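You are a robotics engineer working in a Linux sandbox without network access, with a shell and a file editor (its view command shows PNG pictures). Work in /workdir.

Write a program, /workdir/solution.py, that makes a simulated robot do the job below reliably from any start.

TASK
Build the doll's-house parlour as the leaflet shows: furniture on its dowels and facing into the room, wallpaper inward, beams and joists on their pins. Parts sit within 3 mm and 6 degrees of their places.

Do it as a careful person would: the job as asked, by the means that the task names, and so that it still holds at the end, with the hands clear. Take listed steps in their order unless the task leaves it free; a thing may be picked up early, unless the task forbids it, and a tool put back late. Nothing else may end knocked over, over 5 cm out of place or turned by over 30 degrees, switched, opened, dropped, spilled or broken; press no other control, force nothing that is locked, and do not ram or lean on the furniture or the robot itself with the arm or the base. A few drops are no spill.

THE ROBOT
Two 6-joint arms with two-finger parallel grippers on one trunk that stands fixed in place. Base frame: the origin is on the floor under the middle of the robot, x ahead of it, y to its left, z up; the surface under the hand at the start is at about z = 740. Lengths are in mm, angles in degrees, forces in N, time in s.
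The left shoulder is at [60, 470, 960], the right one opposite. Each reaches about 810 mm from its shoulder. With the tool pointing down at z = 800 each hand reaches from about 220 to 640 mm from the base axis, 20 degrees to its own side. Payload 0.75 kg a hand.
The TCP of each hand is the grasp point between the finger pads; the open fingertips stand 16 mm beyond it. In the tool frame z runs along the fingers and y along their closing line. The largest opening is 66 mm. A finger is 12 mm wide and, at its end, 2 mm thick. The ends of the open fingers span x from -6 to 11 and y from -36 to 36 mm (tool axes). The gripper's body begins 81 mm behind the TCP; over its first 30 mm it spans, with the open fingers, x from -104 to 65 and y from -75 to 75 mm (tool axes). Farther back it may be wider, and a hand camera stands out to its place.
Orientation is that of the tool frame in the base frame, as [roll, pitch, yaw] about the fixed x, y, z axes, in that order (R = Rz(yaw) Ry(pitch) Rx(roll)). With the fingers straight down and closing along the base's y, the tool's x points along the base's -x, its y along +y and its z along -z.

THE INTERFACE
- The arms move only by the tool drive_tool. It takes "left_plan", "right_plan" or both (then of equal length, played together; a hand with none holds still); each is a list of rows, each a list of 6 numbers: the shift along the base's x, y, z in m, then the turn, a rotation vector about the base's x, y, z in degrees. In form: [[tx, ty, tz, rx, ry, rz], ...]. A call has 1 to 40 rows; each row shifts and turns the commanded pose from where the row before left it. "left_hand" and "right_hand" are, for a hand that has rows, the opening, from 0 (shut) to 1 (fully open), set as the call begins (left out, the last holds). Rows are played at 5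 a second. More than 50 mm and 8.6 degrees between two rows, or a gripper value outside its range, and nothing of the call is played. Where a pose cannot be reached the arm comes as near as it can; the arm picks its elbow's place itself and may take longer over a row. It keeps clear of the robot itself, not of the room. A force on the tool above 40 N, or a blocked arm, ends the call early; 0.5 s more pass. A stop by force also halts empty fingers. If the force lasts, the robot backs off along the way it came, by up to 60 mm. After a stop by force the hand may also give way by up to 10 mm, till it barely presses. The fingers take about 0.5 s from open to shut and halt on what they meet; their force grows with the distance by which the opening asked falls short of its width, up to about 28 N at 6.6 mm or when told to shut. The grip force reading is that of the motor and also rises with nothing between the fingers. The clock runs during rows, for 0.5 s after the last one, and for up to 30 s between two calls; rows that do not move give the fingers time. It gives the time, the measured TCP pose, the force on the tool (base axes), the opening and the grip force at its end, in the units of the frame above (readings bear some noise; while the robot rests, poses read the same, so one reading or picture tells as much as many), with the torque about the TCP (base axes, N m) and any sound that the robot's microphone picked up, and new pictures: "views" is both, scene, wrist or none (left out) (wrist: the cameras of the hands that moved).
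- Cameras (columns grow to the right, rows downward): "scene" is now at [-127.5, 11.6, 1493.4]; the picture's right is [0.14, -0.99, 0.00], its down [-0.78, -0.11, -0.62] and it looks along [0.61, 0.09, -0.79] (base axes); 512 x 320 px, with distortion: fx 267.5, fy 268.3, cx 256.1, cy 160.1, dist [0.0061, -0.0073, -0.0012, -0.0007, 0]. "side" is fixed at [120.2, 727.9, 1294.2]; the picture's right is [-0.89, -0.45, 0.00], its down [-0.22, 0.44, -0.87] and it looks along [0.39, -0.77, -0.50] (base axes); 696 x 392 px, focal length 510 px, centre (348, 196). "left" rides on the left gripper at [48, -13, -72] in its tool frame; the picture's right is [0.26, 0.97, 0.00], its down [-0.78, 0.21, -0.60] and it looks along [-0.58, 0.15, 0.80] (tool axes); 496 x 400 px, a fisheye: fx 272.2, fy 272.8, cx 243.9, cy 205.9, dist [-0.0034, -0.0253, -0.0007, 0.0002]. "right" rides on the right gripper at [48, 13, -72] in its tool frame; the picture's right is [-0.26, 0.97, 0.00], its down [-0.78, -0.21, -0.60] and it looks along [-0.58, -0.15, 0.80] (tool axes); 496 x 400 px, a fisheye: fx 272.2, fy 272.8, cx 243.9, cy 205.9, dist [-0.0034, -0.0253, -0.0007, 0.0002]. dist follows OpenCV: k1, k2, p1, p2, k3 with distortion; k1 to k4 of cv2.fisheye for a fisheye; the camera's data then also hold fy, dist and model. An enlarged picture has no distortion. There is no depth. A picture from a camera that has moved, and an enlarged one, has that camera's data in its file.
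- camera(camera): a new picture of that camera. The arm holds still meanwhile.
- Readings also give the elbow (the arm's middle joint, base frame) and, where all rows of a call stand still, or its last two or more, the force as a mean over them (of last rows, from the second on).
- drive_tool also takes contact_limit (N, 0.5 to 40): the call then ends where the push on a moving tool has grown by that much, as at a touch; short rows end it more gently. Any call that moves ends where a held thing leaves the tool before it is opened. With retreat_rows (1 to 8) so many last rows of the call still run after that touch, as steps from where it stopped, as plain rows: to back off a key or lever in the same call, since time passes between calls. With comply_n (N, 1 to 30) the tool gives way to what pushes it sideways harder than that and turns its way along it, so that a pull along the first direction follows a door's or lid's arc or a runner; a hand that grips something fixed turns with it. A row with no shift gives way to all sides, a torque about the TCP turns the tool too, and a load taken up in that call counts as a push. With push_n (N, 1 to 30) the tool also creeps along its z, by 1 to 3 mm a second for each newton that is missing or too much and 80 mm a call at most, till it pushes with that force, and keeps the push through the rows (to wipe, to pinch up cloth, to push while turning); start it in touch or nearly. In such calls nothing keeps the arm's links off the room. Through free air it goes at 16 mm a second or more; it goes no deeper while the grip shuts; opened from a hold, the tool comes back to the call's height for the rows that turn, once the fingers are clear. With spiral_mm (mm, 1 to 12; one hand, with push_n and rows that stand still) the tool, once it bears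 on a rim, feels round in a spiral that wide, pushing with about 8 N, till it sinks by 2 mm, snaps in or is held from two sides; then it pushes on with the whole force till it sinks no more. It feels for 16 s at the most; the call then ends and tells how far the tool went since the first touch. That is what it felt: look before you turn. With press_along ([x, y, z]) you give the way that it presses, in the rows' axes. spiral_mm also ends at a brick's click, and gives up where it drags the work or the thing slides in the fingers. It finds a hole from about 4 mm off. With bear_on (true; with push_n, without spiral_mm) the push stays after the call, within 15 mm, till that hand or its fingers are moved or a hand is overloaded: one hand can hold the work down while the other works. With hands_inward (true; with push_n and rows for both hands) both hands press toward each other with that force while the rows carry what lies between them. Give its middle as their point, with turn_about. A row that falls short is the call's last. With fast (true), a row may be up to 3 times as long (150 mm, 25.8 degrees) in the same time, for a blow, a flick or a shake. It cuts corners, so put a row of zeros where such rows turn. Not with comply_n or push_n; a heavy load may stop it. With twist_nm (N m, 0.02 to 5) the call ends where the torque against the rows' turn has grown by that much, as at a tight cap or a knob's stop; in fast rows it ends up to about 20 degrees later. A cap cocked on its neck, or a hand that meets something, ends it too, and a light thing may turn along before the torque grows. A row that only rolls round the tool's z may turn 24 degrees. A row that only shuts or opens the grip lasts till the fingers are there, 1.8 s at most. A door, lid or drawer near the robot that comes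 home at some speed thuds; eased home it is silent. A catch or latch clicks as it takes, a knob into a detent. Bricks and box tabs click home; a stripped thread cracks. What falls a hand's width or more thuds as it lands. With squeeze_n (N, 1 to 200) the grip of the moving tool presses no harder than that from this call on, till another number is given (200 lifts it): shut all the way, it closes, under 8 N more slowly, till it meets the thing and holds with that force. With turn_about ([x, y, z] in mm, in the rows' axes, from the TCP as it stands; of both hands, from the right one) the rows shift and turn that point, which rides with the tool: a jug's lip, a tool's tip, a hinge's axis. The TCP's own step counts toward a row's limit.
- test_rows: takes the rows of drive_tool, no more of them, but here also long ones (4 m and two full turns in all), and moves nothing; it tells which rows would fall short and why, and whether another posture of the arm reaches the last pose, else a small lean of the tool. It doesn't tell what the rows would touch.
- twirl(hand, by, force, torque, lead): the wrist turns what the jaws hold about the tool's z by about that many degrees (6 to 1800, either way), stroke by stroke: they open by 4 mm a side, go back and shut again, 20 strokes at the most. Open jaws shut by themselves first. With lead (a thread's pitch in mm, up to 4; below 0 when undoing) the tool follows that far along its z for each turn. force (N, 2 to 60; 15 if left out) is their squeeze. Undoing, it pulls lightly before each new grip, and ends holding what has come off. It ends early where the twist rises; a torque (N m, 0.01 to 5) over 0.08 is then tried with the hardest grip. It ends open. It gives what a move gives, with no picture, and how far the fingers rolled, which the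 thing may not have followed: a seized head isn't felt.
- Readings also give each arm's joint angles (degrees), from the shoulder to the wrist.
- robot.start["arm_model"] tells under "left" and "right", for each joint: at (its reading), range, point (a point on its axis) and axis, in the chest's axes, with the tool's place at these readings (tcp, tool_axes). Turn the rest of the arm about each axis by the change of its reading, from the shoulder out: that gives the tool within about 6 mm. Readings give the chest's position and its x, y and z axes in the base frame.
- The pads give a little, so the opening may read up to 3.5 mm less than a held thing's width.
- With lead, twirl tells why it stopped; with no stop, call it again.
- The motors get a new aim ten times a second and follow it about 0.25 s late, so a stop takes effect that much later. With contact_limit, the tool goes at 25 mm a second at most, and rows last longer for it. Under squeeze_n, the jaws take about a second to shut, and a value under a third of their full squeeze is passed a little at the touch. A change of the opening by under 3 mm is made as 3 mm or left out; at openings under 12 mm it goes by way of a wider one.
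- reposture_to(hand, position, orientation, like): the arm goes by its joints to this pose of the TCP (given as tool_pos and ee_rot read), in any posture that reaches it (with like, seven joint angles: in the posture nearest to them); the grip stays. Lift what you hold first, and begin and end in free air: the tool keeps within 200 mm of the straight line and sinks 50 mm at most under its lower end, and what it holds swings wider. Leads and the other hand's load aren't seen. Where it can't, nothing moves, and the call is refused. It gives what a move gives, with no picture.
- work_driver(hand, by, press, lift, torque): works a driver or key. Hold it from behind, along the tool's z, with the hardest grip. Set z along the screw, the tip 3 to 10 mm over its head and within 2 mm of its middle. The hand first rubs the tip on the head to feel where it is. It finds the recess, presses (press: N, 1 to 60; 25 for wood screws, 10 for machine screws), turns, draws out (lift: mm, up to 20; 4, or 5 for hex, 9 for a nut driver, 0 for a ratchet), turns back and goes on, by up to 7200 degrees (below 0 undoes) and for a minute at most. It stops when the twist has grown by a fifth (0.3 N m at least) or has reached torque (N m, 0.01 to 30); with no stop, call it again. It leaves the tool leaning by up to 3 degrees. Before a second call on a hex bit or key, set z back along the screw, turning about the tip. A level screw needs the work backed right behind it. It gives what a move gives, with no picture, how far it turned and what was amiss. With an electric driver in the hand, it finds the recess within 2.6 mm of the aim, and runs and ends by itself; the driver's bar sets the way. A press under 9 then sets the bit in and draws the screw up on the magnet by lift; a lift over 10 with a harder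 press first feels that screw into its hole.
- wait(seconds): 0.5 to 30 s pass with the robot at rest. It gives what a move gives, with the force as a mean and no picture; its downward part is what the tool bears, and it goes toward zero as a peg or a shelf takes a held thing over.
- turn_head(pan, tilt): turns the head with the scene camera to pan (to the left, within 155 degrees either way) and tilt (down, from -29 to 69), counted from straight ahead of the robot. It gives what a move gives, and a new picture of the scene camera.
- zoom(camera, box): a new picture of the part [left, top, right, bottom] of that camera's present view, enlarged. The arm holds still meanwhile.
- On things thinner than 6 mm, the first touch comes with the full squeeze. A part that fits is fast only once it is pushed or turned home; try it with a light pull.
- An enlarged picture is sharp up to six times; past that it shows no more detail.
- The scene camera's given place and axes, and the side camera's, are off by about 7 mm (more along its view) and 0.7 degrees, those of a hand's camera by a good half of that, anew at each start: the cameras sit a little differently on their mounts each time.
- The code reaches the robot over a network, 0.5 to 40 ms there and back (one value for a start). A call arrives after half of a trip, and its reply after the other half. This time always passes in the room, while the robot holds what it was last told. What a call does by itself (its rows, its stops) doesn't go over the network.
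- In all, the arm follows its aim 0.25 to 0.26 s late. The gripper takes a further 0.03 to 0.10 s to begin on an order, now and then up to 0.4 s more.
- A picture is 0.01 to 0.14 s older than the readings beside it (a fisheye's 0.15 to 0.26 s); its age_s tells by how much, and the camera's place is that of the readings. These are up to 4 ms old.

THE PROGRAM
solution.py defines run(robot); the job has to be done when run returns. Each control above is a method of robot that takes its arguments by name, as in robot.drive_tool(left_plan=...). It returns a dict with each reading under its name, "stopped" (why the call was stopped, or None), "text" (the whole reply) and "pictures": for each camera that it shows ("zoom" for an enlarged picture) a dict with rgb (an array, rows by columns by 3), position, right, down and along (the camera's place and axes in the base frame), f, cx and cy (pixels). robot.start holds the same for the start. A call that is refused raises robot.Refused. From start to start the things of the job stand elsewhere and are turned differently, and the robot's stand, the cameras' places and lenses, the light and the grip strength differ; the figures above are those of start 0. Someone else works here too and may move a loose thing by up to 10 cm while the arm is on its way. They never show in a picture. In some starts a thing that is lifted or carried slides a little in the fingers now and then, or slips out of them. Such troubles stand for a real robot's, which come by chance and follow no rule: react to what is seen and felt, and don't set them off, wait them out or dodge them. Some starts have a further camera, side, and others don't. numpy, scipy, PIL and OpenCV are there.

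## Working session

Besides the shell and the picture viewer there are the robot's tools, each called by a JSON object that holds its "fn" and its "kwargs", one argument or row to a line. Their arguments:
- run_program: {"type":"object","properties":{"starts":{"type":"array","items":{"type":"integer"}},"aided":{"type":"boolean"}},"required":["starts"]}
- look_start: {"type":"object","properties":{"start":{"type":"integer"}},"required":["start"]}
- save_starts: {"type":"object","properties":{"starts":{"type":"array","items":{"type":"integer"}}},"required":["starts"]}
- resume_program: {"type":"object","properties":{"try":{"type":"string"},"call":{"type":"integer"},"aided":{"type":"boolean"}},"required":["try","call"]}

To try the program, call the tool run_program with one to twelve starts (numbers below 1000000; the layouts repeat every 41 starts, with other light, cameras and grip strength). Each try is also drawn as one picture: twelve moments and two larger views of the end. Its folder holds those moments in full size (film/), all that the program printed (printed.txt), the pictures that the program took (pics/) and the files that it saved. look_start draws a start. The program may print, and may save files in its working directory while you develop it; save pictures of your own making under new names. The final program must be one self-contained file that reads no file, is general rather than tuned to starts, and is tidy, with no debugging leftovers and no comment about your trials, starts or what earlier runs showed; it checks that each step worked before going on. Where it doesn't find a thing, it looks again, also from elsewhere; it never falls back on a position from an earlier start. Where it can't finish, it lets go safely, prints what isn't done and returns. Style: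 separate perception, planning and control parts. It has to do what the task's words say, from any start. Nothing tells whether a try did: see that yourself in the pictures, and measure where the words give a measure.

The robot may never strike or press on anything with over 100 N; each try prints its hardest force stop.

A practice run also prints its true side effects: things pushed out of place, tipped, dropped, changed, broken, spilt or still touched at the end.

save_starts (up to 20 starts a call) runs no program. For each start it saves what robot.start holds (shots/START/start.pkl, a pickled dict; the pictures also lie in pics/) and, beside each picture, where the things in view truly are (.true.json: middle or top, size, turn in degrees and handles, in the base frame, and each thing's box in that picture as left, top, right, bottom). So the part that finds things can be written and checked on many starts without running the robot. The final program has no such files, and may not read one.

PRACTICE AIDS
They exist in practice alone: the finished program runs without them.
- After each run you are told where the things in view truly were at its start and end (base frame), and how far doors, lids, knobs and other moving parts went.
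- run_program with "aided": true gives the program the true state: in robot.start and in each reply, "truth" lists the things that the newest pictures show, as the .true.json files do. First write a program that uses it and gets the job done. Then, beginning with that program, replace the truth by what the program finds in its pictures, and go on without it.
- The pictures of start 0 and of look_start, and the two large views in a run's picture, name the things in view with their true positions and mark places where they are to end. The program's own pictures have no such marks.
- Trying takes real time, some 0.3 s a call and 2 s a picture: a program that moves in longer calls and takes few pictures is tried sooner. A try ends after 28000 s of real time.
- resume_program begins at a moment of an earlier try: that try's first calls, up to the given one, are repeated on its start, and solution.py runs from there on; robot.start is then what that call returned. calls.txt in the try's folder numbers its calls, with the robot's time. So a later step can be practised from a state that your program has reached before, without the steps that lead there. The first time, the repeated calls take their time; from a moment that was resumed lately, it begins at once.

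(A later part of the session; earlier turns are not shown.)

```bash
cd /workdir && cat src/40_hand.py src/42_moves.py
```

```text
# ======================================================================================
# Control: one arm
# ======================================================================================

class Trouble(Exception):
    """A step did not go as planned."""


# Besides troubles, a fit or a hull may fail on a picture or a pose that makes no sense.
MISHAPS = (Trouble, ValueError, IndexError, ArithmeticError, RuntimeError, cv2.error)
STILL = [0.0] * 6


class Hand:
    """Drives one arm, making up for its joints' sag and friction."""

    SOFTNESS = np.array([1, 1, 1, 2.5, 1.5, 1.5])

    def __init__(self, link, name):
        self.link, self.name, self.side = link, name, SIDES[name]
        self.command, self.heading = None, np.zeros(6)
        self.slack = np.zeros((6, 2))
        self.slack_doubt = np.tile(np.diag([0.15, 0.07]) ** 2, (6, 1, 1))
        self.read(link.robot.start)

    def read(self, reply):
        """Take the joint angles, refined by the finer reading of the tool's pose."""
        q = np.delete(np.array(reply[self.name + "_joint angles"], float), 2)
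        self.read_tool = pose(reply[self.name + "_tool_pos"], Rotation.from_euler(
            "xyz", reply[self.name + "_ee_rot"], degrees=True).as_matrix())
        weight = np.array([12, 12, 12, 20, 20, 20])
        J = joint_motions(self.side, q, self.read_tool[:3, 3]) * weight[:, None]
        miss = gap(forward(self.side, q), self.read_tool) * weight
        self.q = q + np.linalg.solve(J.T @ J + 20 ** 2 * np.eye(6), J.T @ miss)
        self.opening = float(reply[self.name + "_opening"])

    def _lead(self, q, heading):
        """How far the command has to lie beyond each joint to keep it moving that way (0: to rest)."""
        levers = gravity_levers(self.side, q)
        sag = levers @ (1.0, 0.55, 0.2) + levers[:, 2] * (0, 0, 0, 0.3, 0.1, 0)
        friction = np.array([0.34, 0.05 + 0.57 * abs(sag[1]), 0.33, 0.13, 0.13, 0.28])
        return -sag + heading * (friction + self.slack[:, 1])

    def _pressing(self, q):
        """The change of the command, for each mm of depth, by which a blocked tool presses straight down."""
        levers = joint_motions(self.side, q, forward(self.side, q)[:3, 3])[2]
        return -self.SOFTNESS * levers / (self.SOFTNESS @ levers ** 2)

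    def learn(self, start, goal):
        """Update the estimates of the command and of the friction by how far a move fell short."""
        miss, travel = (goal - self.q) * (np.abs(self.q - start) > 0.04), np.linalg.norm(self.q - start)
        self.slack_doubt[:, 0, 0] += (0.002 * min(travel, 60)) ** 2 + 0.02 ** 2
        self.slack_doubt[:, 1, 1] += (0.0006 * min(travel, 60)) ** 2
        h = np.c_[np.ones(6), self.heading] * np.abs(self.heading)[:, None]
        ph = np.einsum("jab,jb->ja", self.slack_doubt, h)
        gain = ph / ((ph * h).sum(1) + 0.08 ** 2)[:, None]
        self.slack_doubt -= gain[:, :, None] * ph[:, None]
        self.slack[:, 1] = np.clip(self.slack[:, 1] + gain[:, 1] * miss, -0.12, 0.3)
        self.command = forward(self.side, backward(self.side, self.command) - gain[:, 0] * miss)

    def lose_track(self):
        self.command = forward(self.side, self.q + self._lead(self.q, 0))
        self.slack_doubt[:, 0, 0] += 0.5 ** 2

    def _rows_to(self, goal):
        """Rows that take the command to a pose, in the steps of 0.1 mm and 0.01 degrees that the robot takes."""
        step, rows = gap(self.command, goal), []
        for left in range(int(max(np.linalg.norm(step[:3]) / 49, np.linalg.norm(step[3:]) / 8.5)) + 1, 0, -1):
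            step = gap(self.command, goal) / left
            shift, angle = step[:3].round(1), step[3:].round(2)
            self.command = pose(self.command[:3, 3] + shift, turn(angle) @ self.command[:3, :3])
            rows.append([*(shift / 1000).round(4).tolist(), *angle.tolist()])
        return rows

    def swing_to(self, q):
        """Go by the joints, through free air, to a known command."""
        goal = forward(self.side, q + self._lead(q, 0))
        self.link.call("reposture_to", hand=self.name, position=goal[:3, 3].tolist(), like=np.insert(q, 2, 0).tolist(),
                       orientation=Rotation.from_matrix(goal[:3, :3]).as_euler("xyz", degrees=True).tolist())
        self.command = goal

    def rows_along(self, postures, press, settle):
        """Rows that play postures (as readings), one a row, bearing down by the depths in press."""
        if self.command is None:
            self.lose_track()
        commands, self.heading, anchor = [], np.zeros(6), self.q
        for index, q in enumerate(postures):
            ahead = postures[min(index + 2, len(postures) - 1)] - anchor
            self.heading = np.where(np.abs(ahead) > (0.02, 0.04, 0.04, 0.05, 0.05, 0.1), np.sign(ahead), self.heading)
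            self.heading = np.where(np.abs(q - anchor) > 0.1, np.sign(q - anchor), self.heading)
            anchor = np.where(self.heading * (q - anchor) > 0, q, anchor)
            commands.append(q + self._lead(q, self.heading))
        if not commands:
            return [STILL] * settle
        commands += [commands[-1]] * settle + [postures[-1] + self._lead(postures[-1], 0)]
        depths = np.pad(press + np.zeros(len(postures)), (0, settle + 1), "edge")
        return [row for q in commands + np.outer(depths, self._pressing(postures[-1])) for row in self._rows_to(forward(self.side, q))]

    def follow(self, postures, **options):
        return drive({self: postures}, **options)


def drive(ways, free=True, press=0.0, settle=2, opening=None, look=False, **options):
    """Lead one hand, or both together, along their postures. Free says that nothing is expected to touch."""
    starts, link = {hand: hand.q for hand in ways}, next(iter(ways)).link
    plans = {hand.name + "_plan": hand.rows_along(way, press, settle) for hand, way in ways.items()}
    count, free = max(map(len, plans.values())), free and not np.any(press)
    if opening is not None:
        options.update({hand.name + "_hand": float(np.clip(opening / FULL_OPENING, 0, 1)) for hand in ways})
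    for chunk in np.array_split(np.arange(count), (count + 39) // 40):
        rows = {key: [plan[k] if k < len(plan) else STILL for k in chunk] for key, plan in plans.items()}
        reply = link.call("drive_tool", views="wrist" if look and chunk[-1] == count - 1 else "none", **rows, **options)
        astray = [hand for hand in ways if reply["stopped"] or f"{hand.name} hand out of reach" in reply["text"]]
        for hand in astray:
            free = False
            hand.lose_track()
        if reply["stopped"]:
            raise Trouble(reply["stopped"])
        for hand in astray:
            if len(ways[hand]) and np.linalg.norm(gap(hand.read_tool, forward(hand.side, ways[hand][-1]))) > 8:
                raise Trouble(f"the {hand.name} arm fell short")
    for hand, way in ways.items():
        if free and len(way):
            hand.learn(starts[hand], way[-1])
    return reply


class Link:
    """The robot, and the latest of its readings."""

    def __init__(self, robot):
        self.robot, self.listeners = robot, []

    def call(self, control, **arguments):
        try:
            reply = getattr(self.robot, control)(**arguments)
        except self.robot.Refused as refusal:
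            raise Trouble(f"{control} was refused: {refusal}") from None
        if "left_tool_pos" in reply:
            for listener in self.listeners:
                listener(reply)
        return reply


# ======================================================================================
# Control: moves in the kit frame
# ======================================================================================

def rest_pose(side):
    """Where a hand waits, in the base frame: out to its side, pointing down."""
    return pose((330, 480 * side, 1040), np.diag([-1.0, 1, -1]))


class Mover:
    def __init__(self, world, planner, eyes):
        self.world, self.planner, self.eyes = world, planner, eyes

    def _readings(self, hand, tools):
        return [self.world.reckoning.readings(hand.side, tool) for tool in tools]

    def _route(self, hand, tool, opening=None):
        """Tool poses, one a row, that lead round all obstacles, and their clearances; or None."""
        space = self.planner.space(hand, opening=max(hand.opening, opening or 0))
        goal = space.joints(tool)
        if not space.reaches(goal, -1) or space.clearance(goal)[0] < 0.5:
            return None
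        found = space.route(space.joints(self.world.tool(hand)), goal)
        if found is None:
            return None
        way, clear = found
        rows = np.r_[0, np.cumsum(np.maximum(space.strides(way) / pace_for(clear[1:]), np.abs(np.diff(way, axis=0)).max(1) / 9))]
        marks = np.linspace(0, rows[-1], int(rows[-1]) + 2)[1:]
        return space.tools(np.array([np.interp(marks, rows, joint) for joint in way.T]).T), np.interp(marks, rows, clear)

    def travel(self, hand, tool, opening=None, look=False, check=None):
        """Take a hand to a pose. The other hand makes way if it has to.

        Before narrows, and before the end if there is a check to make of the view, it stops to look.
        """
        route, other = self._route(hand, tool, opening), self.world.other(hand)
        if route is None and not self.world.load(other) and not self.resting(other):
            self.rest(other)
            route = self._route(hand, tool, opening)
        if route is None:
            raise Trouble(f"no clear way for the {hand.name} hand")
        way, clear = route
        roomy = np.flatnonzero((clear > 17) & (np.linalg.norm(way[:, :3, 3] - tool[:3, 3], axis=1) > (45 if check else 0)))
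        if len(roomy) > 3 and (check or clear[roomy[-1]:].min() < 12) and hand in self.eyes.mounts:
            view = self.eyes.from_hand(hand, hand.follow(self._readings(hand, way[:roomy[-1] + 1]), opening=opening, look=True))
            way = way[roomy[-1] + 1:]
            if check:
                check(view)
        return hand.follow(self._readings(hand, way), opening=opening, look=look)

    def resting(self, hand):
        return np.linalg.norm(gap(hand.read_tool, rest_pose(hand.side))) < 30

    def rest(self, hand):
        if not self.resting(hand):
            route = self._route(hand, inverse(self.world.reckoning.kit) @ rest_pose(hand.side))
            if route is None:
                raise Trouble(f"no clear way back for the {hand.name} hand")
            hand.follow(self._readings(hand, route[0]))

    def _glide(self, goals, step=5, press=0.0, **options):
        ways = {hand: [self.world.tool(hand)] for hand in goals}
        for stops in zip(*goals.values()):
            legs = [(way, way[-1], stop) for way, stop in zip(ways.values(), stops)]
            count = 1 + int(max(np.linalg.norm(gap(start, stop) * (1, 1, 1, 2, 2, 2)) for _, start, stop in legs) / step)
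            for way, start, stop in legs:
                way += [blend(start, stop, (k + 1) / count) for k in range(count)]
        depths = np.arange(press, 0, -2.5)[::-1]
        ways = {hand: self._readings(hand, way[1:] + way[-1:] * len(depths)) for hand, way in ways.items()}
        return drive(ways, press=np.pad(depths, (max(map(len, ways.values())) - len(depths), 0)), **options)

    def glide(self, hand, *tools, **options):
        """Go straight from pose to pose, by step mm a row, and then bear down by press mm."""
        return self._glide({hand: tools}, **options)

    def carry(self, part, at, guided=0.0, **options):
        """Glide so that a held part comes to a pose.

        The hands go askew as their reach asks for, if both hold the part, or as it is guided over that many mm.
        """
        most = np.inf if len(part.holds) > 1 else guided // 4 * (part.name == "long wall")
        amount = most and min(most, max(self.planner.easing(hold.hand, at @ hold.grasp) for hold in part.holds))
        for hold in part.holds:
            hold.skew = -np.sign((at @ hold.grasp)[0, 1]) * amount
        return self._glide({hold.hand: [at @ hold.grasp @ skewing(hold.skew)] for hold in part.holds}, **options)

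    def circle(self, part, at, radii):
        """Lead a held part twice round a pose, in a level spiral between two radii, and bear down meanwhile."""
        offsets = [radius * turn(45 * k * Z)[0] for k, radius in enumerate(np.linspace(*radii, 16))] + [0 * Z]
        drive({hold.hand: self._readings(hold.hand, [shifted(at, by) @ hold.grasp @ skewing(hold.skew) for by in offsets])
               for hold in part.holds}, press=5)

    @staticmethod
    def open_to(hand, opening, look=False):
        return hand.follow([], opening=opening, settle=4, look=look)

    @staticmethod
    def release(holds):
        """Take the spring out of the arms, and open their fingers."""
        drive({hold.hand: [hold.hand.q] for hold in holds}, free=False, settle=0)
        drive({hold.hand: [] for hold in holds}, opening=max(max(h.opening - 7, h.hand.opening + 7) for h in holds), settle=4)
```

```bash
cd /workdir && cat src/44_job.py
```

```text
# ======================================================================================
# Control: handling one part
# ======================================================================================

class Handler:
    """Picks a part up, passes it from hand to hand and sets it, checking each stage by sight."""

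    # How a part may have slid in the fingers, as (angle, drop): the likely ways, and the others.
    SLIDES = ([(0, 0), (-13, 2), (13, 2), (0, 7), (-13, 7), (13, 7)],
              [(0, 16), (0, 26), *itertools.product((-28, 28, -44, 44, -62, 62), (0, 12))])
    # Where, from its place, a wall is taken by both hands.
    STAGING = np.array([-90, 0, 140])

    def __init__(self, world, planner, eyes, finder, mover):
        self.world, self.planner, self.eyes, self.finder, self.mover = world, planner, eyes, finder, mover

    def _lose(self, part):
        self.world.forget(part)
        return Trouble(f"the {part.name} is not where it was")

    def _head_view(self, part):
        return self.eyes.from_head(apply(part.pose, part.shape.points))

    def _in_fingers(self, part, at, slide):
        """Covariance of a held part's pose, given how far it may have slid along the pads."""
        tool, twist = self.world.squared(part.hold), 1.3 + 0.15 * abs(part.hold.skew)
        axes = np.kron(np.eye(2), tool[:3, :3])
        local = spread_of((slide, 0.65, slide), (twist, 1.5 * slide, twist))
        return repivot(axes @ local @ axes.T, apply(tool, PAD), apply(at, part.shape.middle))

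    def watch(self, part, reply=None, helped=False, extra=()):
        """Measure how a part lies in the fingers, maybe with the help of the other hand's camera. Returns the views."""
        hand = part.holder
        if not all(hold.gripping for hold in part.holds):
            raise Trouble(f"the {part.name} has slipped from the fingers")
        views = [self.eyes.from_hand(hand, reply), self._head_view(part), *extra]
        if helped or len(part.holds) > 1:
            views.append(self.eyes.from_hand(self.world.other(hand), reply if len(part.holds) > 1 else None))
        tool, thought = self.world.squared(part.hold), part.pose
        closing, pads = tool[:3, 1], apply(tool, PAD)
        for slides in self.SLIDES:
            rivals = [motion(np.r_[drop * (closing[2] * closing - Z), angle * closing], pads) @ thought for angle, drop in slides]
            sighting = self.finder.locate(part, views, self._in_fingers(part, part.pose, 0.9),
                                          [(at, self._in_fingers(part, at, 3.5)) for at in rivals], slides is self.SLIDES[-1])
            if sighting.clear:
                break
        if sighting.absent:
            raise Trouble(f"the {part.name} does not show in the {hand.name} hand")
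        return views

    def _check_approach(self, part, view):
        """Make sure that a part and its neighbours are still where they were, before the fingers go among them."""
        near = [p for p in self.world.loose() if np.linalg.norm(p.middle - part.middle) < 130 + p.shape.radius]
        gone = self.finder.gone(near, [view, self.eyes.from_head(np.vstack([apply(p.pose, p.shape.points) for p in near]))])
        for moved_part in gone:
            self.world.forget(moved_part)
        if gone:
            raise Trouble(f"the {gone[0].name} has been moved")

    def _close_on(self, part, hold):
        """Bring the open fingers round a part, by sight, and shut them."""
        hand, mover, grasp, planned = hold.hand, self.mover, hold.grasp @ skewing(hold.skew), part.pose
        reply = mover.travel(hand, part.pose @ grasp @ pose(-STAND_OFF * Z), hold.opening, look=True,
                             check=None if part.holder else lambda view: self._check_approach(part, view))
        views = [self.eyes.from_hand(hand, reply)]
        if part.holder:
            doubt = spread_of(2.5, 2.5)
            self.watch(part, extra=views)
        else:
            doubt = STANDING
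            if self.finder.locate(part, views + [self._head_view(part)], doubt, flips=True).absent:
                raise self._lose(part)
        if np.linalg.norm(gap(planned @ grasp, part.pose @ grasp) * (1, 1, 1, 0.7, 0.7, 0.7)) > 11:
            raise Trouble(f"the {part.name} lies otherwise than was thought")
        for back, share in ((14, 0.3), (0, 0.15), (0, 0.15), (0, 0.15)):
            goal = part.pose @ grasp @ pose(-back * Z)
            if (np.abs((inverse(goal) @ self.world.tool(hand))[:3, 3]) < (1.8, 1.3, 1.8)).all():
                break
            self.finder.locate(part, [self.eyes.from_hand(hand, mover.glide(hand, goal, look=True))], doubt * share)
        reached = inverse(part.pose) @ self.world.tool(hand) @ skewing(-hold.skew)
        off = apply(inverse(hold.grasp) @ reached, PAD)[1]
        if abs(off) < 5 and weakness_of(part.name, (reached @ pose(-off * Y))[None], hold.width)[0] < hold.weakness + 3:
            mover.open_to(hand, 0)
            mover.open_to(hand, 0)
            if max(hold.width - 5, 0.8) < hand.opening < hold.width + 4.5 + 0.3 * abs(hold.skew):
                return
        self.planner.failures[hand].append(part.pose @ hold.grasp)
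        mover.open_to(hand, hold.opening)
        mover.glide(hand, self.world.tool(hand) @ pose(-STAND_OFF * Z))
        raise Trouble(f"the fingers missed the {part.name}")

    def _take(self, part, hold):
        """Shut the fingers on a part, and reckon that the pads square and centre it."""
        self._close_on(part, hold)
        grip = inverse(self.world.tool(hold.hand)) @ part.pose
        square = motion(np.r_[0, 0, 0, np.degrees(np.cross(grip[:3, :3] @ hold.grasp[:3, 1], Y))], PAD) @ grip
        grip = shifted(square, -apply(square, apply(hold.grasp, PAD))[1] * Y)
        part.holds = [Hold(hold.hand, inverse(grip), hold.width, hold.weakness)]
        self.world.refresh()

    def pick(self, part, hold):
        """Take a part and lift it clear. A wall that is taken askew is led about its far edge as it comes square."""
        rise = max(self.planner.way_out(part), LIFT) + 0.5 * abs(hold.skew)
        self._take(part, hold)
        tool = self.world.tool(hold.hand)
        drift = 105 * (tool @ skewing(-hold.skew) - tool)[:3, 2]
        way = [shifted(tool, share * drift + up * Z) for share, up in ((0.4, 0), (0.65, 8), (1, rise - 14), (1, rise))]
        self.watch(part, self.mover.glide(hold.hand, *way[:-1], way[-1] @ pose(-4 * Z), step=4, free=False, look=True))

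    def _step_back(self, hold):
        """Open the fingers of a hand that is no longer needed on a part, and draw them back."""
        self.mover.open_to(hold.hand, hold.opening - 4)
        self.mover.glide(hold.hand, self.world.tool(hold.hand) @ pose(-45 * Z), step=7)

    def pass_over(self, part, hold, meeting):
        giver = part.hold
        self.mover.travel(giver.hand, meeting @ giver.grasp)
        self._take(part, hold)
        self._step_back(giver)
        self.watch(part, helped=True)

    def join(self, part, place):
        """Let the free hand take hold of a part too, short of its place."""
        self.mover.travel(part.holder, shifted(place.pose, self.STAGING) @ part.hold.grasp)
        helper = self.planner.helping(part, place)
        self._close_on(part, helper)
        part.holds.append(helper)
        self.world.attach(part)
        self.watch(part)

    def lift_out(self, part):
        """Raise a held part clear of whatever it is in."""
        start, rise = part.pose, self.planner.way_out(part)
        for left in np.arange(0, rise, 20)[::-1]:
            self.mover.carry(part, shifted(start, (rise - left) * Z), guided=max(left - 20, 0), free=False)

    def back_off(self, part):
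        """Bring a held part into free air, and leave it to one hand."""
        self.lift_out(part)
        if len(part.holds) > 1:
            self.mover.carry(part, shifted(part.pose, 20 * Z))
            self.mover.carry(part, shifted(part.pose, self.STAGING[0] * X))
            self._step_back(part.holds.pop())
        part.hold.skew = 0

    def _hover(self, part, place):
        """Bring a held part over its place, and see how it lies in the fingers. Returns its Landing and the views."""
        for _ in range(3):
            landing = self.planner.landing(part, place)
            if landing is None or landing.paired and len(part.holds) == 1:
                break
            hover = landing.at(place.entry + HOVER + 8)
            views = self.watch(part, self.mover.carry(part, hover, look=True) if len(part.holds) > 1 else
                               self.mover.travel(part.holder, hover @ part.hold.grasp, look=True))
            if difference(part.name, part.pose, hover) < 5:
                return landing, views
        raise Trouble(f"the {part.name} has shifted in the fingers")

    def _let_go(self, part, rest):
        """Open the fingers and draw them back. Returns what the hands then see."""
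        self.mover.release(part.holds)
        tools = {hold.hand: self.world.tool(hold.hand) for hold in part.holds}
        part.holds, part.pose = [], rest
        return [self.eyes.from_hand(hand, self.mover.glide(
            hand, shifted(tool, Z) @ pose(-14 * Z), shifted(tool, 4 * Z) @ pose(-36 * Z), look=True)) for hand, tool in tools.items()]

    def put_down(self, part, place):
        landing, _ = self._hover(part, place)
        self.mover.carry(part, landing.seat, step=4, press=3)
        if self.finder.locate(part, self._let_go(part, landing.seat) + [self._head_view(part)], STANDING).absent:
            raise self._lose(part)

    def lay_aside(self, part):
        """Stand a held wall in its rack again; or else lower a held part, turned as it is, onto a free spot of the mat."""
        for place in self.planner.rack_places(part)[:1]:
            with contextlib.suppress(Trouble):
                self.fit(part, place)
            self.world.unseat(part)
        rest = self.planner.free_spot(part) if part.holder else None
        if rest is not None:
            self.mover.travel(part.holder, shifted(rest, 15 * Z) @ part.hold.grasp)
            self.mover.carry(part, rest, step=4, press=2)
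            self._let_go(part, rest)

    def _post_watcher(self, part, place, landing, views):
        """Send the free hand to where its camera best shows a held part's foot over its place."""
        watcher = self.world.other(part.holder)
        tools = [landing.at(height) @ part.hold.grasp @ pose(-back * Z)
                 for height, back in ((landing.early, 0), (landing.early, 30), (place.entry, 0))]
        vantages = self.planner.vantages(watcher, apply(landing.at(place.entry + 12), (0, 0, part.shape.low[2])), tools)
        if vantages:
            self.mover.travel(watcher, self.eyes.best_vantage(watcher, vantages, part, views), FULL_OPENING)

    def _engage(self, part, landing):
        """Centre a part just over what takes it, and feel it in. Returns whether it has sunk."""
        mover, entry = self.mover, landing.entry

        def sunk():
            return landing.height_of(part) < entry - min(entry / 2, 4)

        self.watch(part, mover.carry(part, landing.at(entry + HOVER), look=True), helped=True)
        for _ in range(3):
            hover = landing.at(entry + HOVER - 1)
            if np.linalg.norm(gap(hover, part.pose)[:2]) < 0.8:
                break
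            mover.carry(part, hover)
        mover.carry(part, landing.at(entry - 2), step=3, press=5.5)
        for radii in ((0.8, 3), (3, 5.5)):
            if not sunk():
                mover.circle(part, landing.at(entry - 2), radii)
        return sunk()

    def _lower(self, part, landing):
        """Lower an engaged part by stages, and wriggle it where it sticks. Returns whether it is seen to be down."""
        mover, stalls = self.mover, 0
        feet = [(part.shape.low[0], 0, 0), (part.shape.high[0], 0, 0)]
        while stalls < 3:
            aim = max(landing.height_of(part) - 14, landing.early)
            limit, guided = aim + (5 if aim else 2), landing.entry - 4 - aim
            mover.carry(part, landing.at(aim), guided, free=False, press=0 if aim else 3 + 3 * stalls)
            if aim == landing.early or landing.height_of(part) > limit:
                self.watch(part, helped=True)
            if landing.height_of(part) > limit:
                stalls += 1
                mover.circle(part, landing.at(landing.height_of(part) - 1), (0.8, 3))
            elif aim == landing.early:
                goal = landing.at(landing.height_of(part))
                for _ in range(2):
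                    if np.linalg.norm(gap(goal, part.pose)[:2]) > 1.5:
                        mover.carry(part, goal, guided, free=False)
                return np.linalg.norm(apply(goal, feet) - apply(part.pose, feet), axis=1).max() < 5.5
        return False

    def fit(self, part, place):
        landing, views = self._hover(part, place)
        free = [hand for hand in self.world.hands if not self.world.load(hand)]
        if free:
            self._post_watcher(part, place, landing, views)
            self.watch(part, helped=True)
        for _ in range(4):
            if self._engage(part, landing) and self._lower(part, landing):
                break
            self.lift_out(part)
        else:
            self.planner.failures[part.holder].append(landing.seat @ part.hold.grasp)
            raise Trouble(f"the {part.name} does not go in")
        views = self._let_go(part, landing.seat) + [self.eyes.from_hand(hand) for hand in free] + [self._head_view(part)]
        hung = [(shifted(landing.seat, rise * Z), SEATED) for rise in np.arange(6, landing.early + 7, 6)]
        if self.finder.locate(part, views, SEATED, hung, flips=True).absent:
            raise self._lose(part)
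        if not place.takes(part):
            raise Trouble(f"the {part.name} does not sit right")

    def inspect(self, part):
        """Measure a part that lies free, with the head and each free hand from its best vantage. Returns a Sighting."""
        world, views = self.world, [self._head_view(part)]
        for hand in world.hands:
            vantages = [] if world.load(hand) else self.planner.vantages(hand, part.middle, [world.tool(world.other(hand))])
            if vantages:
                with contextlib.suppress(Trouble):
                    vantage = self.eyes.best_vantage(hand, vantages, part, views)
                    views.append(self.eyes.from_hand(hand, self.mover.travel(hand, vantage, FULL_OPENING, look=True)))
                    self.mover.rest(hand)
        return self.finder.locate(part, views, SEATED, [(part.pose, 3 * SEATED + STANDING)])

    def bring(self, part, place, plan):
        for _ in range(9):
            if not part.holder:
                self.pick(part, plan.holds[0])
            elif len(plan.holds) > 1:
                self.pass_over(part, plan.holds[1], plan.meetings[0])
            elif plan.place is not place:
                self.put_down(part, plan.place)
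            else:
                if self.planner.landing(part, place).paired:
                    self.join(part, place)
                return self.fit(part, place)
            plan = self.planner.plan(part, place)
            if plan is None:
                break
        raise Trouble(f"no way to bring the {part.name} to its place")
```

```bash
cd /workdir && cat src/46_build.py
```

```text
# ======================================================================================
# Control: the job as a whole
# ======================================================================================

def looking(side, x, y, z, heading, tilt):
    """A tool pose in the kit frame, given as for the left hand, that points down and somewhat inward."""
    return pose((x, y * side, z), turn(-heading * side * Z) @ turn(-tilt * Y) @ np.diag([-1.0, 1, -1]))


class Builder:
    """Follows the leaflet step by step, and recovers from what goes wrong."""

    ATTEMPTS = 8
    LOOKOUTS = [(-75, 75, 230, 30, 25), (-130, 250, 230, 0, 15), (-130, 450, 200, 0, 15), (-30, 300, 250, 0, 35),
                (-170, 60, 200, 60, 5), (20, 150, 260, 60, 35)]

    def __init__(self, world, eyes):
        self.world, self.eyes = world, eyes
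        self.planner, self.finder = Planner(world), Finder(world, eyes)
        self.mover = Mover(world, self.planner, eyes)
        self.handler = Handler(world, self.planner, eyes, self.finder, self.mover)

    def _look_from(self, hand, lookout, opening=FULL_OPENING):
        """Take a hand to a lookout, or as near to it from its own side as it can go."""
        for retreat in (0, 50, 100, 150):
            tool = shifted(looking(hand.side, *lookout), retreat * np.array([-0.2, hand.side, 0]))
            if self.planner.comfortable(hand, tool):
                with contextlib.suppress(Trouble):
                    return self.mover.travel(hand, tool, opening, look=True)
        raise Trouble(f"the {hand.name} hand cannot reach its lookout")

    def _warm_up(self, hand):
        """Let a hand see its own fingers and the floor from two sides, to learn its errors."""
        replies = [self._look_from(hand, (-75, 75, 200, 30, 25))]
        replies += [self.mover.open_to(hand, opening, look=True) for opening in (40, 18)]
        self.eyes.calibrate(hand, replies)
        self.eyes.from_hand(hand, replies[-1])
        with contextlib.suppress(Trouble):
            self.eyes.from_hand(hand, self._look_from(hand, (-100, 130, 210, 70, 35), 50))
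        self.mover.rest(hand)

    def prepare(self):
        self.finder.check_slots()
        self.finder.find_missing(self.finder.overview())
        for hand in self.world.hands:
            self._warm_up(hand)
        if self.finder.missing():
            self._seek_by_hand()

    def _seek_by_hand(self):
        for hand in self.world.hands:
            for lookout in self.LOOKOUTS:
                if self.finder.missing() and not self.world.load(hand):
                    with contextlib.suppress(Trouble):
                        self.finder.find_missing([self.eyes.from_hand(hand, self._look_from(hand, lookout))])
            self._make_way()

    def _make_way(self):
        for hand in self.world.hands:
            if not self.world.load(hand):
                self.mover.rest(hand)

    def _seek(self):
        """Look for the parts that are missing: with the head, the arms out of its way, and then with the hands."""
        self._make_way()
        self.finder.check_slots()
        self.finder.find_missing(self.finder.overview())
        if self.finder.missing():
            self._seek_by_hand()

    def _seem_gone(self, parts):
        bands = [[part for part in parts if np.clip(round(part.middle[1] / 280), -1, 1) == band] for band in (-1, 0, 1)]
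        return [part for group in bands if group for part in
                self.finder.gone(group, [self.eyes.from_head(np.vstack([apply(p.pose, p.shape.points) for p in group]))])]

    def _take_stock(self):
        """Forget the parts that the head sees gone, also with the arms out of its way. Those that were set get a closer look."""
        gone = self._seem_gone([part for part in self.world.parts if not part.holder])
        if gone:
            self._make_way()
        for part in self._seem_gone(gone):
            if not part.place or self.handler.inspect(part).absent:
                self.world.forget(part)
            elif not part.place.suits(part.pose, 1.3):
                self.world.unseat(part)
        return bool(gone)

    def _is_filled(self, place):
        """Whether a closer look shows that some part lies in a place after all."""
        for part in self.world.loose():
            if part.name == place.kind and place.suits(part.pose, 3):
                if self.handler.inspect(part).absent:
                    self.world.forget(part)
                elif place.takes(part):
                    return True
        return False

    def _recover(self):
        """After a trouble: see what the hands still hold, free them, and find what has gone astray."""
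        for part in self.world.held():
            part.holds = [hold for hold in part.holds if hold.gripping]
            if part.holds:
                self.handler.back_off(part)
            else:
                self.world.forget(part)
        for hand in self.world.hands:
            if not self.world.load(hand) and not self.mover.resting(hand):
                self.mover.open_to(hand, min(hand.opening + 10, FULL_OPENING))
                self.mover.rest(hand)
        self._take_stock()
        if self.finder.missing():
            self._seek()

    def _choose(self, place, step):
        """The best (part, plan) for a place, with an eye to a twin place that is still to be filled."""
        parts = ([part for part in self.world.parts if part.holder and part.name == place.kind]
                 or [part for part in self.world.loose() if part.name == place.kind])
        twins = [other for other in step if other is not place and other.kind == place.kind and not other.part]
        options = []
        for part in parts:
            plan = self.planner.plan(part, place)
            if plan:
                onward = self.planner.plan(parts[part is parts[0]], twins[0]) if len(parts) == 2 == len(twins) + 1 else plan
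                options.append((plan.cost + (onward.cost if onward else 40), part, plan))
        if not options:
            raise Trouble(f"no way to bring a {place.kind} to its place" if parts else f"no {place.kind} was found")
        return min(options, key=lambda option: option[0])[1:]

    def _fill(self, place, step, afresh):
        """One try at a place. A part in the hand is laid aside if it is the wrong one, or to begin afresh."""
        for part in self.world.held():
            if afresh or part.name != place.kind:
                self.handler.lay_aside(part)
                self._recover()
        if not self._is_filled(place):
            part, plan = self._choose(place, step)
            self.handler.bring(part, place, plan)

    def build(self, steps):
        """Fill the first open place, again and again, until a last look shows none."""
        tries, troubled = {place: 0 for step in steps for place in step}, False
        while True:
            try:
                if troubled or all(place.part for place in tries):
                    self._recover()
                elif self._take_stock() and self.finder.missing():
                    self._seek()
            except MISHAPS as mishap:
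                print(f"While looking round: {mishap}")
            place, step = next(((place, step) for step in steps for place in step if not place.part), (None, None))
            if place is None or tries[place] >= self.ATTEMPTS:
                return
            tries[place], troubled = tries[place] + 1, False
            try:
                self._fill(place, step, tries[place] % 4 == 0)
            except MISHAPS as mishap:
                troubled = True
                print(f"At the {place.kind}: {mishap}")

    def withdraw(self):
        """Set down whatever is still held, and take the hands clear."""
        for part in self.world.held():
            with contextlib.suppress(*MISHAPS):
                self.handler.lay_aside(part)
        for hand in self.world.hands:
            with contextlib.suppress(*MISHAPS):
                self.mover.rest(hand)


def set_up(robot):
    """Move the arms out of the head's view, and find the kit."""
    link = Link(robot)
    hands = [Hand(link, name) for name in SIDES]
    link.listeners += [hand.read for hand in hands]
    for hand in hands:
        hand.swing_to(backward(hand.side, rest_pose(hand.side)))
    for pan, tilt in ((0, 46), (0, 54), (-20, 46), (20, 46), (0, 36)):
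        view = View(link.call("turn_head", pan=pan, tilt=tilt)["pictures"]["scene"])
        kit = find_kit(view)
        if kit is not None:
            world = World(kit, hands)
            link.listeners.append(world.refresh)
            return Builder(world, Eyes(link, world, view))
    raise Trouble("the kit was not found")


def run(robot):
    steps, builder = leaflet_steps(), None
    try:
        builder = set_up(robot)
        builder.prepare()
        builder.build(steps)
    except MISHAPS as mishap:
        print(f"Stopped: {mishap}")
    if builder:
        builder.withdraw()
    undone = [place.kind for step in steps for place in step if not place.part]
    print("Not in place: " + ", ".join(undone) if undone else "The parlour is built.")
```

```bash
cd /workdir && ls dev && cat dev/spy.py dev/state.py dev/rec.py dev/x6.py dev/x7.py dev/res.sh dev/lg.sh dev/ed.py
```

```text
P.json
a1.py
a2.py
a3.py
a4.py
a5.py
a6.py
b1.py
b2.py
b3.py
b4.py
b5.py
b6.py
b7.py
b8.npy
b8.py
ba.pkl
ba.py
base.py
bench.py
bench_a.pkl
bench_base.pkl
body.pkl
bv.py
c1.py
c2.py
chk.py
d1.py
e2.py
e3.py
e4.py
e5.py
e6.py
e7.py
e8.py
ed.py
f1.py
f2.py
f3.py
f4.py
g1.py
g2.py
gt.pkl
gt.py
hyp_k0.pkl
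hyp_k12.pkl
hyp_k4.pkl
lf.py
lf2.py
lg.sh
lib.py
m1.py
m2.pkl
m2.py
m3.py
m4.py
m5.py
m6.pkl
m6.py
m7.py
m8.py
mont.py
overlays
p1.py
plot.py
pm.py
r1.py
rec.py
recidx.pkl
res.sh
resume.txt
rl.py
s0.py
s1.py
s2.py
s3.py
s4.py
s5.py
s6.py
s7.py
s8.py
spy.py
src_v1
src_v2
src_v3
state.py
surveys
sv.py
t.py
t2.py
t3.py
truth.py
util.py
worlds
x1.py
x2.py
x3.py
x4.py
x5.py
x6.py
x7.py

# ---------------- development aids ----------------
import sys,pickle,time,os,traceback
np.set_printoptions(precision=2,suppress=True,linewidth=190)
OVERLAYS=os.path.exists('/workdir/dev/overlays')
_log=open('log.txt','w');_S={'n':0,'t':0,'calls':0};os.makedirs('ov',exist_ok=True)
def log(*a): print(*a,file=_log,flush=True)
KINDS={'fireplace':'fireplace','dresser':'dresser','clock':'clock','armchair':'armchair','table':'table','post':'post','long wall':'long wall','door':'door wall','window':'window wall','beam':'beam','joist':'joist'}
def _draw(view,outs):
    im=(255*(view.rgb[...,::-1].clip(0,255)/255)**.6).astype(np.uint8);im=cv2.resize(im,None,fx=1.5,fy=1.5,interpolation=cv2.INTER_CUBIC)
    for o in outs:
        if not len(o): continue
        o.search(4);pl,su=o.match(np.zeros(len(o)),0.8)
        for q,s in zip(o.pixels,su): cv2.circle(im,tuple(np.rint(((q+.5)*1.5-.5)*4).astype(int)),3,(0,255,0) if s>0.08 else (0,0,255),-1,cv2.LINE_AA,2)
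    return im
def _safe(f,*a,**k):
    try: return f(*a,**k)
    except Exception: log('SPYERR',traceback.format_exc()[-300:])
def _wrap(cls,name,after=None,before=None):
    f=getattr(cls,name)
    def g(*a,**k):
        st=_safe(before,*a,**k) if before else None
        r=f(*a,**k)
        if after: _safe(after,r,st,*a,**k)
        return r
    setattr(cls,name,g)
def _call(r,st,s,control,**k):
    _S['t']=r.get('time',_S['t']);_S['calls']+=1;_S['last']=r
    x=[l for l in r['text'].split('\n') if not any(l.startswith(p) for p in('time','left_','right_','left joints','right joints','chest','head pan'))]
    if control=='drive_tool' and any('pic' not in l for l in x): log('   TEXT',[l for l in x if 'pic' not in l])
_wrap(Link,'call',_call)
def _fh(r,st,s,h,*a,**k):
    d=gap(st,s.world.tool(h));sd=np.sqrt(np.diag(r.doubt))
    if np.abs(d[:3]).max()>1.2 or sd[:3].max()>.45: log('    look',h.name[0],d,'sd',sd)
_wrap(Eyes,'from_hand',_fh,lambda s,h,*a,**k:s.world.tool(h))
def _ms(f,st,s,part,views,guesses):
    _S['n']+=1;n=_S['n']
    log('   fit#%d'%n,part.name,'held' if part.holder else 'free','d',gap(st,part.pose).round(1),f and ('sh %.2f b%.0f'%(f.share,f.backing),np.round(f.counts).astype(int).tolist()),'at',part.pose[:3,3].round(1),'lean %.1f yaw %.1f'%(lean_of(part.pose),yaw_of(part.pose)),globals().get('tdesc',lambda p:'')(part))
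    if not OVERLAYS: return
    ims=[_draw(v,[s.eyes._outline(v,part)]) for v in views];H=max(i.shape[0] for i in ims)
    cv2.imwrite('ov/%03d.jpg'%n,np.hstack([np.pad(i,((0,H-i.shape[0]),(0,0),(0,0))) for i in ims]),[1,88])
_wrap(Finder,'_fit_best',_ms,lambda s,part,*a,**k:part.pose)
_wrap(Mover,'travel',lambda r,st,s,h,T,*a,**k:log('  travel',h.name[0],'err',gap(T,s.world.tool(h)),'q',h.q.round(),'t %.0f c%d'%(_S['t'],_S['calls'])))
_wrap(Mover,'_glide',lambda r,st,s,G,*a,**k:[log('  glide',h.name[0],'by',gap(st[h],T[-1])[:3].round(1),'err',gap(T[-1],s.world.tool(h)).round(1),'F',_F(h),'op',h.opening,*(['skew%d'%x.skew for p in s.world.held() for x in p.holds if x.hand is h and x.skew])) for h,T in G.items()],lambda s,G,*a,**k:{h:s.world.tool(h) for h in G})
def _F(h): return np.round(_S['last'].get(h.name+'_contact_force',0))
_wrap(Handler,'_close_on',lambda r,st,s,p,h:log(' closed',h.hand.name,round(h.width,1),h.hand.opening,'c%d'%_S['calls']))
def gdesc(h,P=np.eye(4)):
    T=P@h.grasp;z=T[:3,2];return '%s w%.0f at%s tilt%.0f az%.0f'%(h.hand.name[0],h.width,apply(h.grasp,PAD).round().astype(int),np.degrees(np.arccos(-z[2])),np.degrees(np.arctan2(z[1],z[0])))+(' skew%d'%h.skew if h.skew else '')
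_wrap(Planner,'plan',lambda r,st,s,p,pl:log(' plan',p.name,r and '%.1f %s %s'%(r.cost,[gdesc(h,p.pose if k==0 else pl.pose) for k,h in enumerate(r.holds)],'' if r.place is pl else 'PARK %s'%r.place.pose[:3,3]),'%.1fs'%(time.time()-st)),lambda *a:time.time())
_wrap(Handler,'fit',lambda r,st,s,p,pl:log(' FITTED',p.name,(p.pose[:3,3]-pl.pose[:3,3]),'lean %.1f'%lean_of(p.pose),'t %.0f c%d'%(_S['t'],_S['calls'])),lambda s,p,pl:(dump(),log(' fit',p.name,pl.pose[:3,3],'c%d'%_S['calls'])))
_wrap(Handler,'_engage',lambda r,st,s,p,L:log(' ENGAGE',p.name,r,gap(L.seat,p.pose),'e%d p%d'%(L.early,L.paired),'c%d'%_S['calls']))
_wrap(Handler,'_lower',lambda r,st,s,p,L:log(' LOWER',p.name,r,gap(L.seat,p.pose),'c%d'%_S['calls']))
_wrap(Mover,'circle',lambda r,st,s,p,at,rad:log('  CIRCLE',rad,'from',st,'to',gap(at,p.pose)[:3]),lambda s,p,at,rad:gap(at,p.pose)[:3])
_wrap(Finder,'gone',lambda r,st,s,ps,v:r and log('  GONE',[(p.name,p.middle.round()) for p in r]))
_wrap(Finder,'search',lambda r,st,s,k,v:log(' SEARCH',k,r and (r.middle.round(1),'lean %.0f yaw %.0f'%(lean_of(r.pose),yaw_of(r.pose))),'c%d'%_S['calls']))
_wrap(Builder,'_fill',None,lambda s,pl,step,afresh:(dump(),log('PART',pl.kind,'c%d'%_S['calls'],'cpu %.0f wall %.0f'%(time.process_time(),time.time()-_T0))))
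_wrap(Handler,'inspect',lambda r,st,s,p:log(' INSPECT',p.name,r.__dict__,p.pose[:3,3],'c%d'%_S['calls']))
_wrap(Builder,'_recover',None,lambda s:(dump(),log('RECOVER','c%d'%_S['calls'])))
_T0=time.time();_print=print
def print(*a,**k):
    _print(*a,**k)
    if 'file' not in k: _print('PRINT',*a,file=_log,flush=True)
    if 'file' not in k and sys.exc_info()[0] not in (None,Trouble): log(traceback.format_exc())
def truth_parts(truth):
    w=min((t for t in truth if 'post' in t['name']),key=lambda t:t['centre'][1]);O=np.array([w['centre'][0]+145,w['centre'][1]-194,750.]);out=[]
    for t in truth:
        k=next(v for n,v in KINDS.items() if n in t['name']);R=turn(t['yaw']*Z)
        out.append(Part(k,pose(np.array(t['centre'])-O-R@SHAPES[k].middle,R)))
    return out

def dump():
    os.makedirs('st',exist_ok=True);pickle.dump(pack(_S['B'],_S['steps']),open('st/%d.pkl'%_S['calls'],'wb'))
def resumed(link,steps):
    if 'arm_model' in link.robot.start and link.robot.start.get('time',1)==0: return None
    run_,call=open('/workdir/dev/resume.txt').read().split();_S['calls']=int(call)
    return unpack(pickle.load(open('/workdir/runs/%s/st/%s.pkl'%(run_,call),'rb')),link,steps)
_ot=Mover.open_to
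def _ot2(hand,opening,*a,**k):
    r=_ot(hand,opening,*a,**k);log('  open',hand.name[0],round(opening,1),'->',hand.opening,'grip',r[hand.name+'_gripper_force'],'F',_F(hand));return r
Mover.open_to=staticmethod(_ot2)
def _w(r,st,s,p,*a,**k):
    g=inverse(p.hold.grasp);d=gap(pose(apply(st,apply(inverse(st),PAD)),st[:3,:3]),pose(apply(g,apply(inverse(st),PAD)),g[:3,:3]))
    if np.linalg.norm(d[:3])>2.5 or np.linalg.norm(d[3:])>4: log('  SLIDE',p.name,'tool axes',d,'down',s.world.tool(p.holder)[2,:3]*-1,'c%d'%_S['calls'])
_wrap(Handler,'watch',_w,lambda s,p,*a,**k:inverse(p.hold.grasp))
_wrap(Handler,'join',lambda r,st,s,p,pl:log(' JOINED',[gdesc(h,pl.pose) for h in p.holds],'c%d'%_S['calls']),lambda *a:dump())
_wrap(Handler,'lay_aside',None,lambda s,p:(dump(),log(' LAY ASIDE',p.name,'c%d'%_S['calls'])))

# ---------------- dump and restore of the program's state ----------------
def pack(B,steps):
    w=B.world;places=[p for s in steps for p in s];vd=lambda v:{k:x for k,x in v.__dict__.items() if k not in('masks',)}
    return dict(reck=w.reckoning.__dict__,hands=[{k:x for k,x in h.__dict__.items() if k!='link'} for h in w.hands],
      parts=[dict(name=p.name,pose=p.pose,holds=[{**h.__dict__,'hand':h.hand.name} for h in p.holds],place=places.index(p.place) if p.place else None) for p in w.parts],
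      failures=[B.planner.failures[h] for h in w.hands],
      head=vd(B.eyes.head_view),mounts=[B.eyes.mounts.get(h) for h in w.hands],lenses=[vd(B.eyes.lenses[h]) if h in B.eyes.lenses else None for h in w.hands])
def unpack(d,link,steps):
    def mk(cls,x): o=cls.__new__(cls);o.__dict__.update(x);return o
    hands=[mk(Hand,{**h,'link':link}) for h in d['hands']];w=World(d['reck']['first_kit'],hands);w.reckoning.__dict__.update(d['reck'])
    places=[p for s in steps for p in s]
    for x in d['parts']:
        p=Part(x['name'],x['pose']);byname={h.name:h for h in hands}
        if 'holds' in x: p.holds=[mk(Hold,{**h,'hand':byname[h['hand']]}) for h in x['holds']]
        elif x['holder']: p.holds=[Hold(byname[x['holder']],inverse(x['grip']),x['hold']['width'],x['hold']['weakness'])]
        p.place=None if x['place'] is None else places[x['place']]
        if p.place: p.place.part=p
        w.parts.append(p)
    e=Eyes(link,w,mk(View,{**d['head'],'masks':[]}))
    for h,m,l in zip(hands,d['mounts'],d['lenses']):
        if l: e.mounts[h],e.lenses[h]=m,mk(View,{**l,'masks':[]})
    if link: link.listeners+=[h.read for h in hands]+[w.refresh]
    B=Builder(w,e);B.planner.failures=dict(zip(hands,d.get('failures',[[],[]])))
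    return B

# ---------------- records for offline tuning (with the truth, when aided) ----------------
os.makedirs('rec',exist_ok=True);_S['truth']={};_S['rec']=0;_S['learn']=[]
def _kind(t): return next((v for n,v in KINDS.items() if n in t['name']),None)
def _tr(r,st,s,control,**k):
    for t in r.get('truth') or []:
        if 'O' not in _S: break
        _S['truth'].setdefault(_S['calls'],[]).append(t)
    if 'O' not in _S and r.get('truth'):
        if os.path.exists('/workdir/dev/origin.txt') and _S['calls']>12: _S['O']=np.loadtxt('/workdir/dev/origin.txt')
        c=[t for t in r['truth'] if 'clock' in t['name']]
        if c and _S['calls']<12: _S['O']=np.array([round((c[0]['centre'][0]+92)/10)*10,round((c[0]['centre'][1]+352)/10)*10,750.]);log('ORIGIN',_S['O'])
_wrap(Link,'call',_tr)
def true_of(part):
    for c in range(_S['calls'],_S['calls']-3,-1):
        ts=[t for t in _S['truth'].get(c,[]) if _kind(t)==part.name]
        if ts:
            t=min(ts,key=lambda t:np.linalg.norm(t['centre']-_S['O']-part.middle))
            if np.linalg.norm(t['centre']-_S['O']-part.middle)<45 or c==_S['calls']-2: return dict(centre=t['centre']-_S['O'],yaw=t['yaw'],tilt=t['tilt'],age=_S['calls']-c)
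def tdesc(part):
    t=true_of(part)
    return '' if t is None else 'ERR %s tilt %.0f/%d yaw %.0f/%d'%((part.middle-t['centre']).round(1),lean_of(part.pose),t['tilt'],yaw_of(part.pose),t['yaw'])
_MASKS={id(s):('f',k) for k,s in FINGER_MASKS.items()}|{id(s):('p',k) for k,s in PALM_MASKS.items()}|{id(s):('l',k) for k,s in LINK_MASKS.items()}
def _vd(v): return {**v.__dict__,'rgb':v.rgb.astype(np.uint8),'masks':[(_MASKS[id(m.shape)],m.pose) for m in v.masks]}
def _snap(part,views):
    d=pack(_S['B'],_S['steps']);d['head']={**d['head'],'rgb':None};d['lenses']=[l and {**l,'rgb':None} for l in d['lenses']]
    return pickle.dumps(dict(state=d,index=_S['B'].world.parts.index(part),views=[_vd(v) for v in views],call=_S['calls']))
def _save(st,part,**k):
    _S['rec']+=1;d=pickle.loads(st);d.update(k,after=part.pose,truth=true_of(part));pickle.dump(d,open('rec/%03d.pkl'%_S['rec'],'wb'));return _S['rec']
def _loc(r,st,s,p,views,doubt,rivals=(),flips=False):
    t=true_of(p);bad=t is not None and t['age']<2 and (np.linalg.norm(p.middle-t['centre'])>2.5 or abs(lean_of(p.pose)-t['tilt'])>3.5)
    if bad or not r.clear: log('   rec%d'%_save(st,p,what='locate',doubt=doubt,rivals=rivals,flips=flips),p.name,'BAD'*int(bad),'' if r.clear else 'ABSENT' if r.absent else 'faint')
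_wrap(Finder,'locate',_loc,lambda s,p,views,*a,**k:_snap(p,views))
def _gn(r,st,s,ps,views):
    for p in r: log('   rec%d'%_save(_snap(p,views),p,what='gone'),p.name,'GONE',tdesc(p))
_wrap(Finder,'gone',_gn)

def run(robot):
    steps=_S['steps']=leaflet_steps();B=None
    try:
        B=_S['B']=resumed(Link(robot),steps)
        if B is None: B=_S['B']=set_up(robot);B.prepare()
        B.build(steps)
    except Trouble as t: print('Stopped:',t)
    except Exception: log(traceback.format_exc());print('CRASH',traceback.format_exc()[-150:])
    if B: dump();B.withdraw()
    print([p.kind for s in steps for p in s if not p.part],'c%d cpu %.0f wall %.0f'%(_S['calls'],time.process_time(),time.time()-_T0))

def run(robot):
    steps=_S['steps']=leaflet_steps();B=_S['B']=resumed(Link(robot),steps);w=B.world;h=w.hands[0];m=B.mover
    p=[p for p in w.loose() if p.name=='door wall'][0]
    for inset,sq in ((9,200),(14,8)):
        c=min([np.array([s*59.25,0,0]) for s in(-1,1)],key=lambda c:-apply(p.pose,c)[1]);b=unit(np.array([-np.sign(c[0]),0,1.]))
        n=Y*np.sign(-p.pose[2,1]);best=None
        for s in(1,-1):
            R=np.c_[s*b,np.cross(n,s*b),n];G=pose(c+inset*b+n*1.8-R@np.array([4.,0,16]),R)
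            sp=B.planner.space(h);st=strain(1,sp.joints(p.pose@G),sp.bend);log('strain',s,st)
            if best is None or st<best[0]: best=st,G
        G=best[1]
        v=B.eyes.from_hand(h,m.travel(h,p.pose@G@pose(-35*Z),2*inset+26,look=True));B.finder.locate(p,[v,B.handler._head_view(p)],STANDING)
        for back in(12,3):
            v=B.eyes.from_hand(h,m.glide(h,p.pose@G@pose(-back*Z),look=True));B.finder.locate(p,[v],STANDING*.2)
        m.glide(h,p.pose@G,press=2)
        m.open_to(h,0,squeeze_n=sq);r=m.open_to(h,0,look=True);log(tdesc(p))
        for k in range(3):
            try: r=m.glide(h,shifted(w.tool(h),(10,20,40)[k]*Z),step=3,free=False,look=True)
            except Trouble as t: log(t);break
            log(tdesc(p));B.handler._head_view(p)
        else:
            if h.opening>3: print('held',h.opening);return
        m.open_to(h,50,squeeze_n=200);m.rest(h);w.forget(p);p=B.finder.search('door wall',B.finder.overview())
#!/bin/sh
# res.sh RUN START CALL
cd /workdir; echo "$1_start$2 $3" > dev/resume.txt; ./build.sh dev/spy.py dev/state.py dev/x6.py
#!/bin/sh
# lg.sh RUN START
cd /workdir; cat runs/$1_start$2/log.txt | cut -c1-190 | grep -v "^  File\|^    ~\|^    r=f" | sed 's/np.float64//g; s/  */ /g; s/\[ /[/g; s/ \]/]/g'
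import re
def sub(f,a,b,n=1):
    f='/workdir/'+f;s=open(f).read(); assert a in s,(f,a); assert n==0 or s.count(a)==1,(f,a,s.count(a)); open(f,'w').write(s.replace(a,b))
def between(f,a,b,new):
    """replace from the start of a up to (not including) b"""
    f='/workdir/'+f;s=open(f).read();i=s.index(a);j=s.index(b,i+1) if b else len(s);open(f,'w').write(s[:i]+new+s[j:])
```

```bash
cd /workdir && dev/lg.sh 031 49 | grep -n "PART\|ENGAGE\|LOWER\|PRINT" | sed -n 1,200p | awk -F: '$1>300' | head -60
```

```text
321: ENGAGE armchair True [-0.31 -0.74 0.92 -0.22 0.08 -0.05] e0 p0 c285
324: LOWER armchair True [-0.17 -0.11 0.11 0.09 -0.07 -0.32] c289
328:PART post c297 cpu 132 wall 795
364: ENGAGE post True [-0.83 1.51 5.63 0.42 0.14 0.15] e0 p0 c326
367: LOWER post True [-0.73 -0.07 -1. -0.07 0.45 0.26] c330
371:PART post c338 cpu 152 wall 924
421: ENGAGE post True [0.58 -0.14 5.67 -0.31 0.07 -0.13] e0 p0 c378
424: LOWER post True [0.66 -0.09 -0.06 -0.14 0.08 -1.01] c382
428:PART post c390 cpu 172 wall 1045
458: ENGAGE post True [-1.81 1.56 5.21 0.16 0.18 -0.08] e0 p0 c413
461: LOWER post True [-0.85 -0.35 0.53 -0.72 -0.27 0.13] c417
465:PART post c425 cpu 193 wall 1154
492: ENGAGE post True [0.98 0.03 5.07 -0.05 -0.11 0.14] e0 p0 c450
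495: LOWER post True [0.65 -0.1 -0.01 -0.1 -0.09 0.1] c454
499:PART long wall c462 cpu 208 wall 1243
541: ENGAGE long wall True [-1.64 1.66 103.65 0.36 0.35 -0.08] e0 p0 c488
552: LOWER long wall True [-0.06 0.95 -0.08 0.2 0.31 0.04] c499
556:PART window wall c507 cpu 256 wall 1432
588: ENGAGE window wall True [-1.08 1.36 104.94 0.41 0.24 0.1] e0 p0 c532
599: LOWER window wall True [-0.34 -0.21 -0.58 0.11 0.11 0.27] c543
604:PART door wall c551 cpu 270 wall 1556
657: ENGAGE door wall True [-1.21 1.55 102.36 -0.26 0.3 0.18] e0 p0 c592
683: LOWER door wall False [-8.43 8.91 32.82 0.19 0.18 1.09] c613
696: ENGAGE door wall True [-0.15 -0.03 103.33 -0.17 0.26 -0.1] e0 p0 c623
719: LOWER door wall False [-1.19 1.37 21.99 0.13 0.24 -0.09] c644
732: ENGAGE door wall True [-0.6 -0.83 103.37 -0.18 0.39 -0.2] e0 p0 c655
753: LOWER door wall False [0.39 0.53 21.26 0.14 0.06 -0.12] c675
764: ENGAGE door wall True [-0.63 -2.33 101.9 -0.52 0.46 -0.26] e0 p0 c684
786: LOWER door wall False [-1.17 1. 17.53 0.04 0.25 0.07] c705
793:PRINT At the door wall: the door wall does not go in
890:PART fireplace c755 cpu 452 wall 2314
935:PRINT At the fireplace: no way to bring a fireplace to its place
969:PART fireplace c791 cpu 610 wall 2597
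1005:PRINT At the fireplace: no way to bring a fireplace to its place
1039:PART fireplace c825 cpu 748 wall 2848
1076:PRINT At the fireplace: no way to bring a fireplace to its place
1111:PART fireplace c859 cpu 895 wall 3109
1162:PRINT At the fireplace: no way to bring a fireplace to its place
1203:PART fireplace c894 cpu 1161 wall 3562
1240:PRINT At the fireplace: no way to bring a fireplace to its place
1273:PART fireplace c928 cpu 1299 wall 3835
1280:PRINT At the fireplace: no way to bring a fireplace to its place
1282:PART fireplace c938 cpu 1311 wall 3859
1286:PRINT At the fireplace: no way to bring a fireplace to its place
1289:PRINT ['fireplace', 'dresser', 'clock', 'table', 'armchair', 'post', 'long wall', 'door wall', 'beam', 'beam', 'joist', 'joist'] c943 cpu 1313 wall 3870
```

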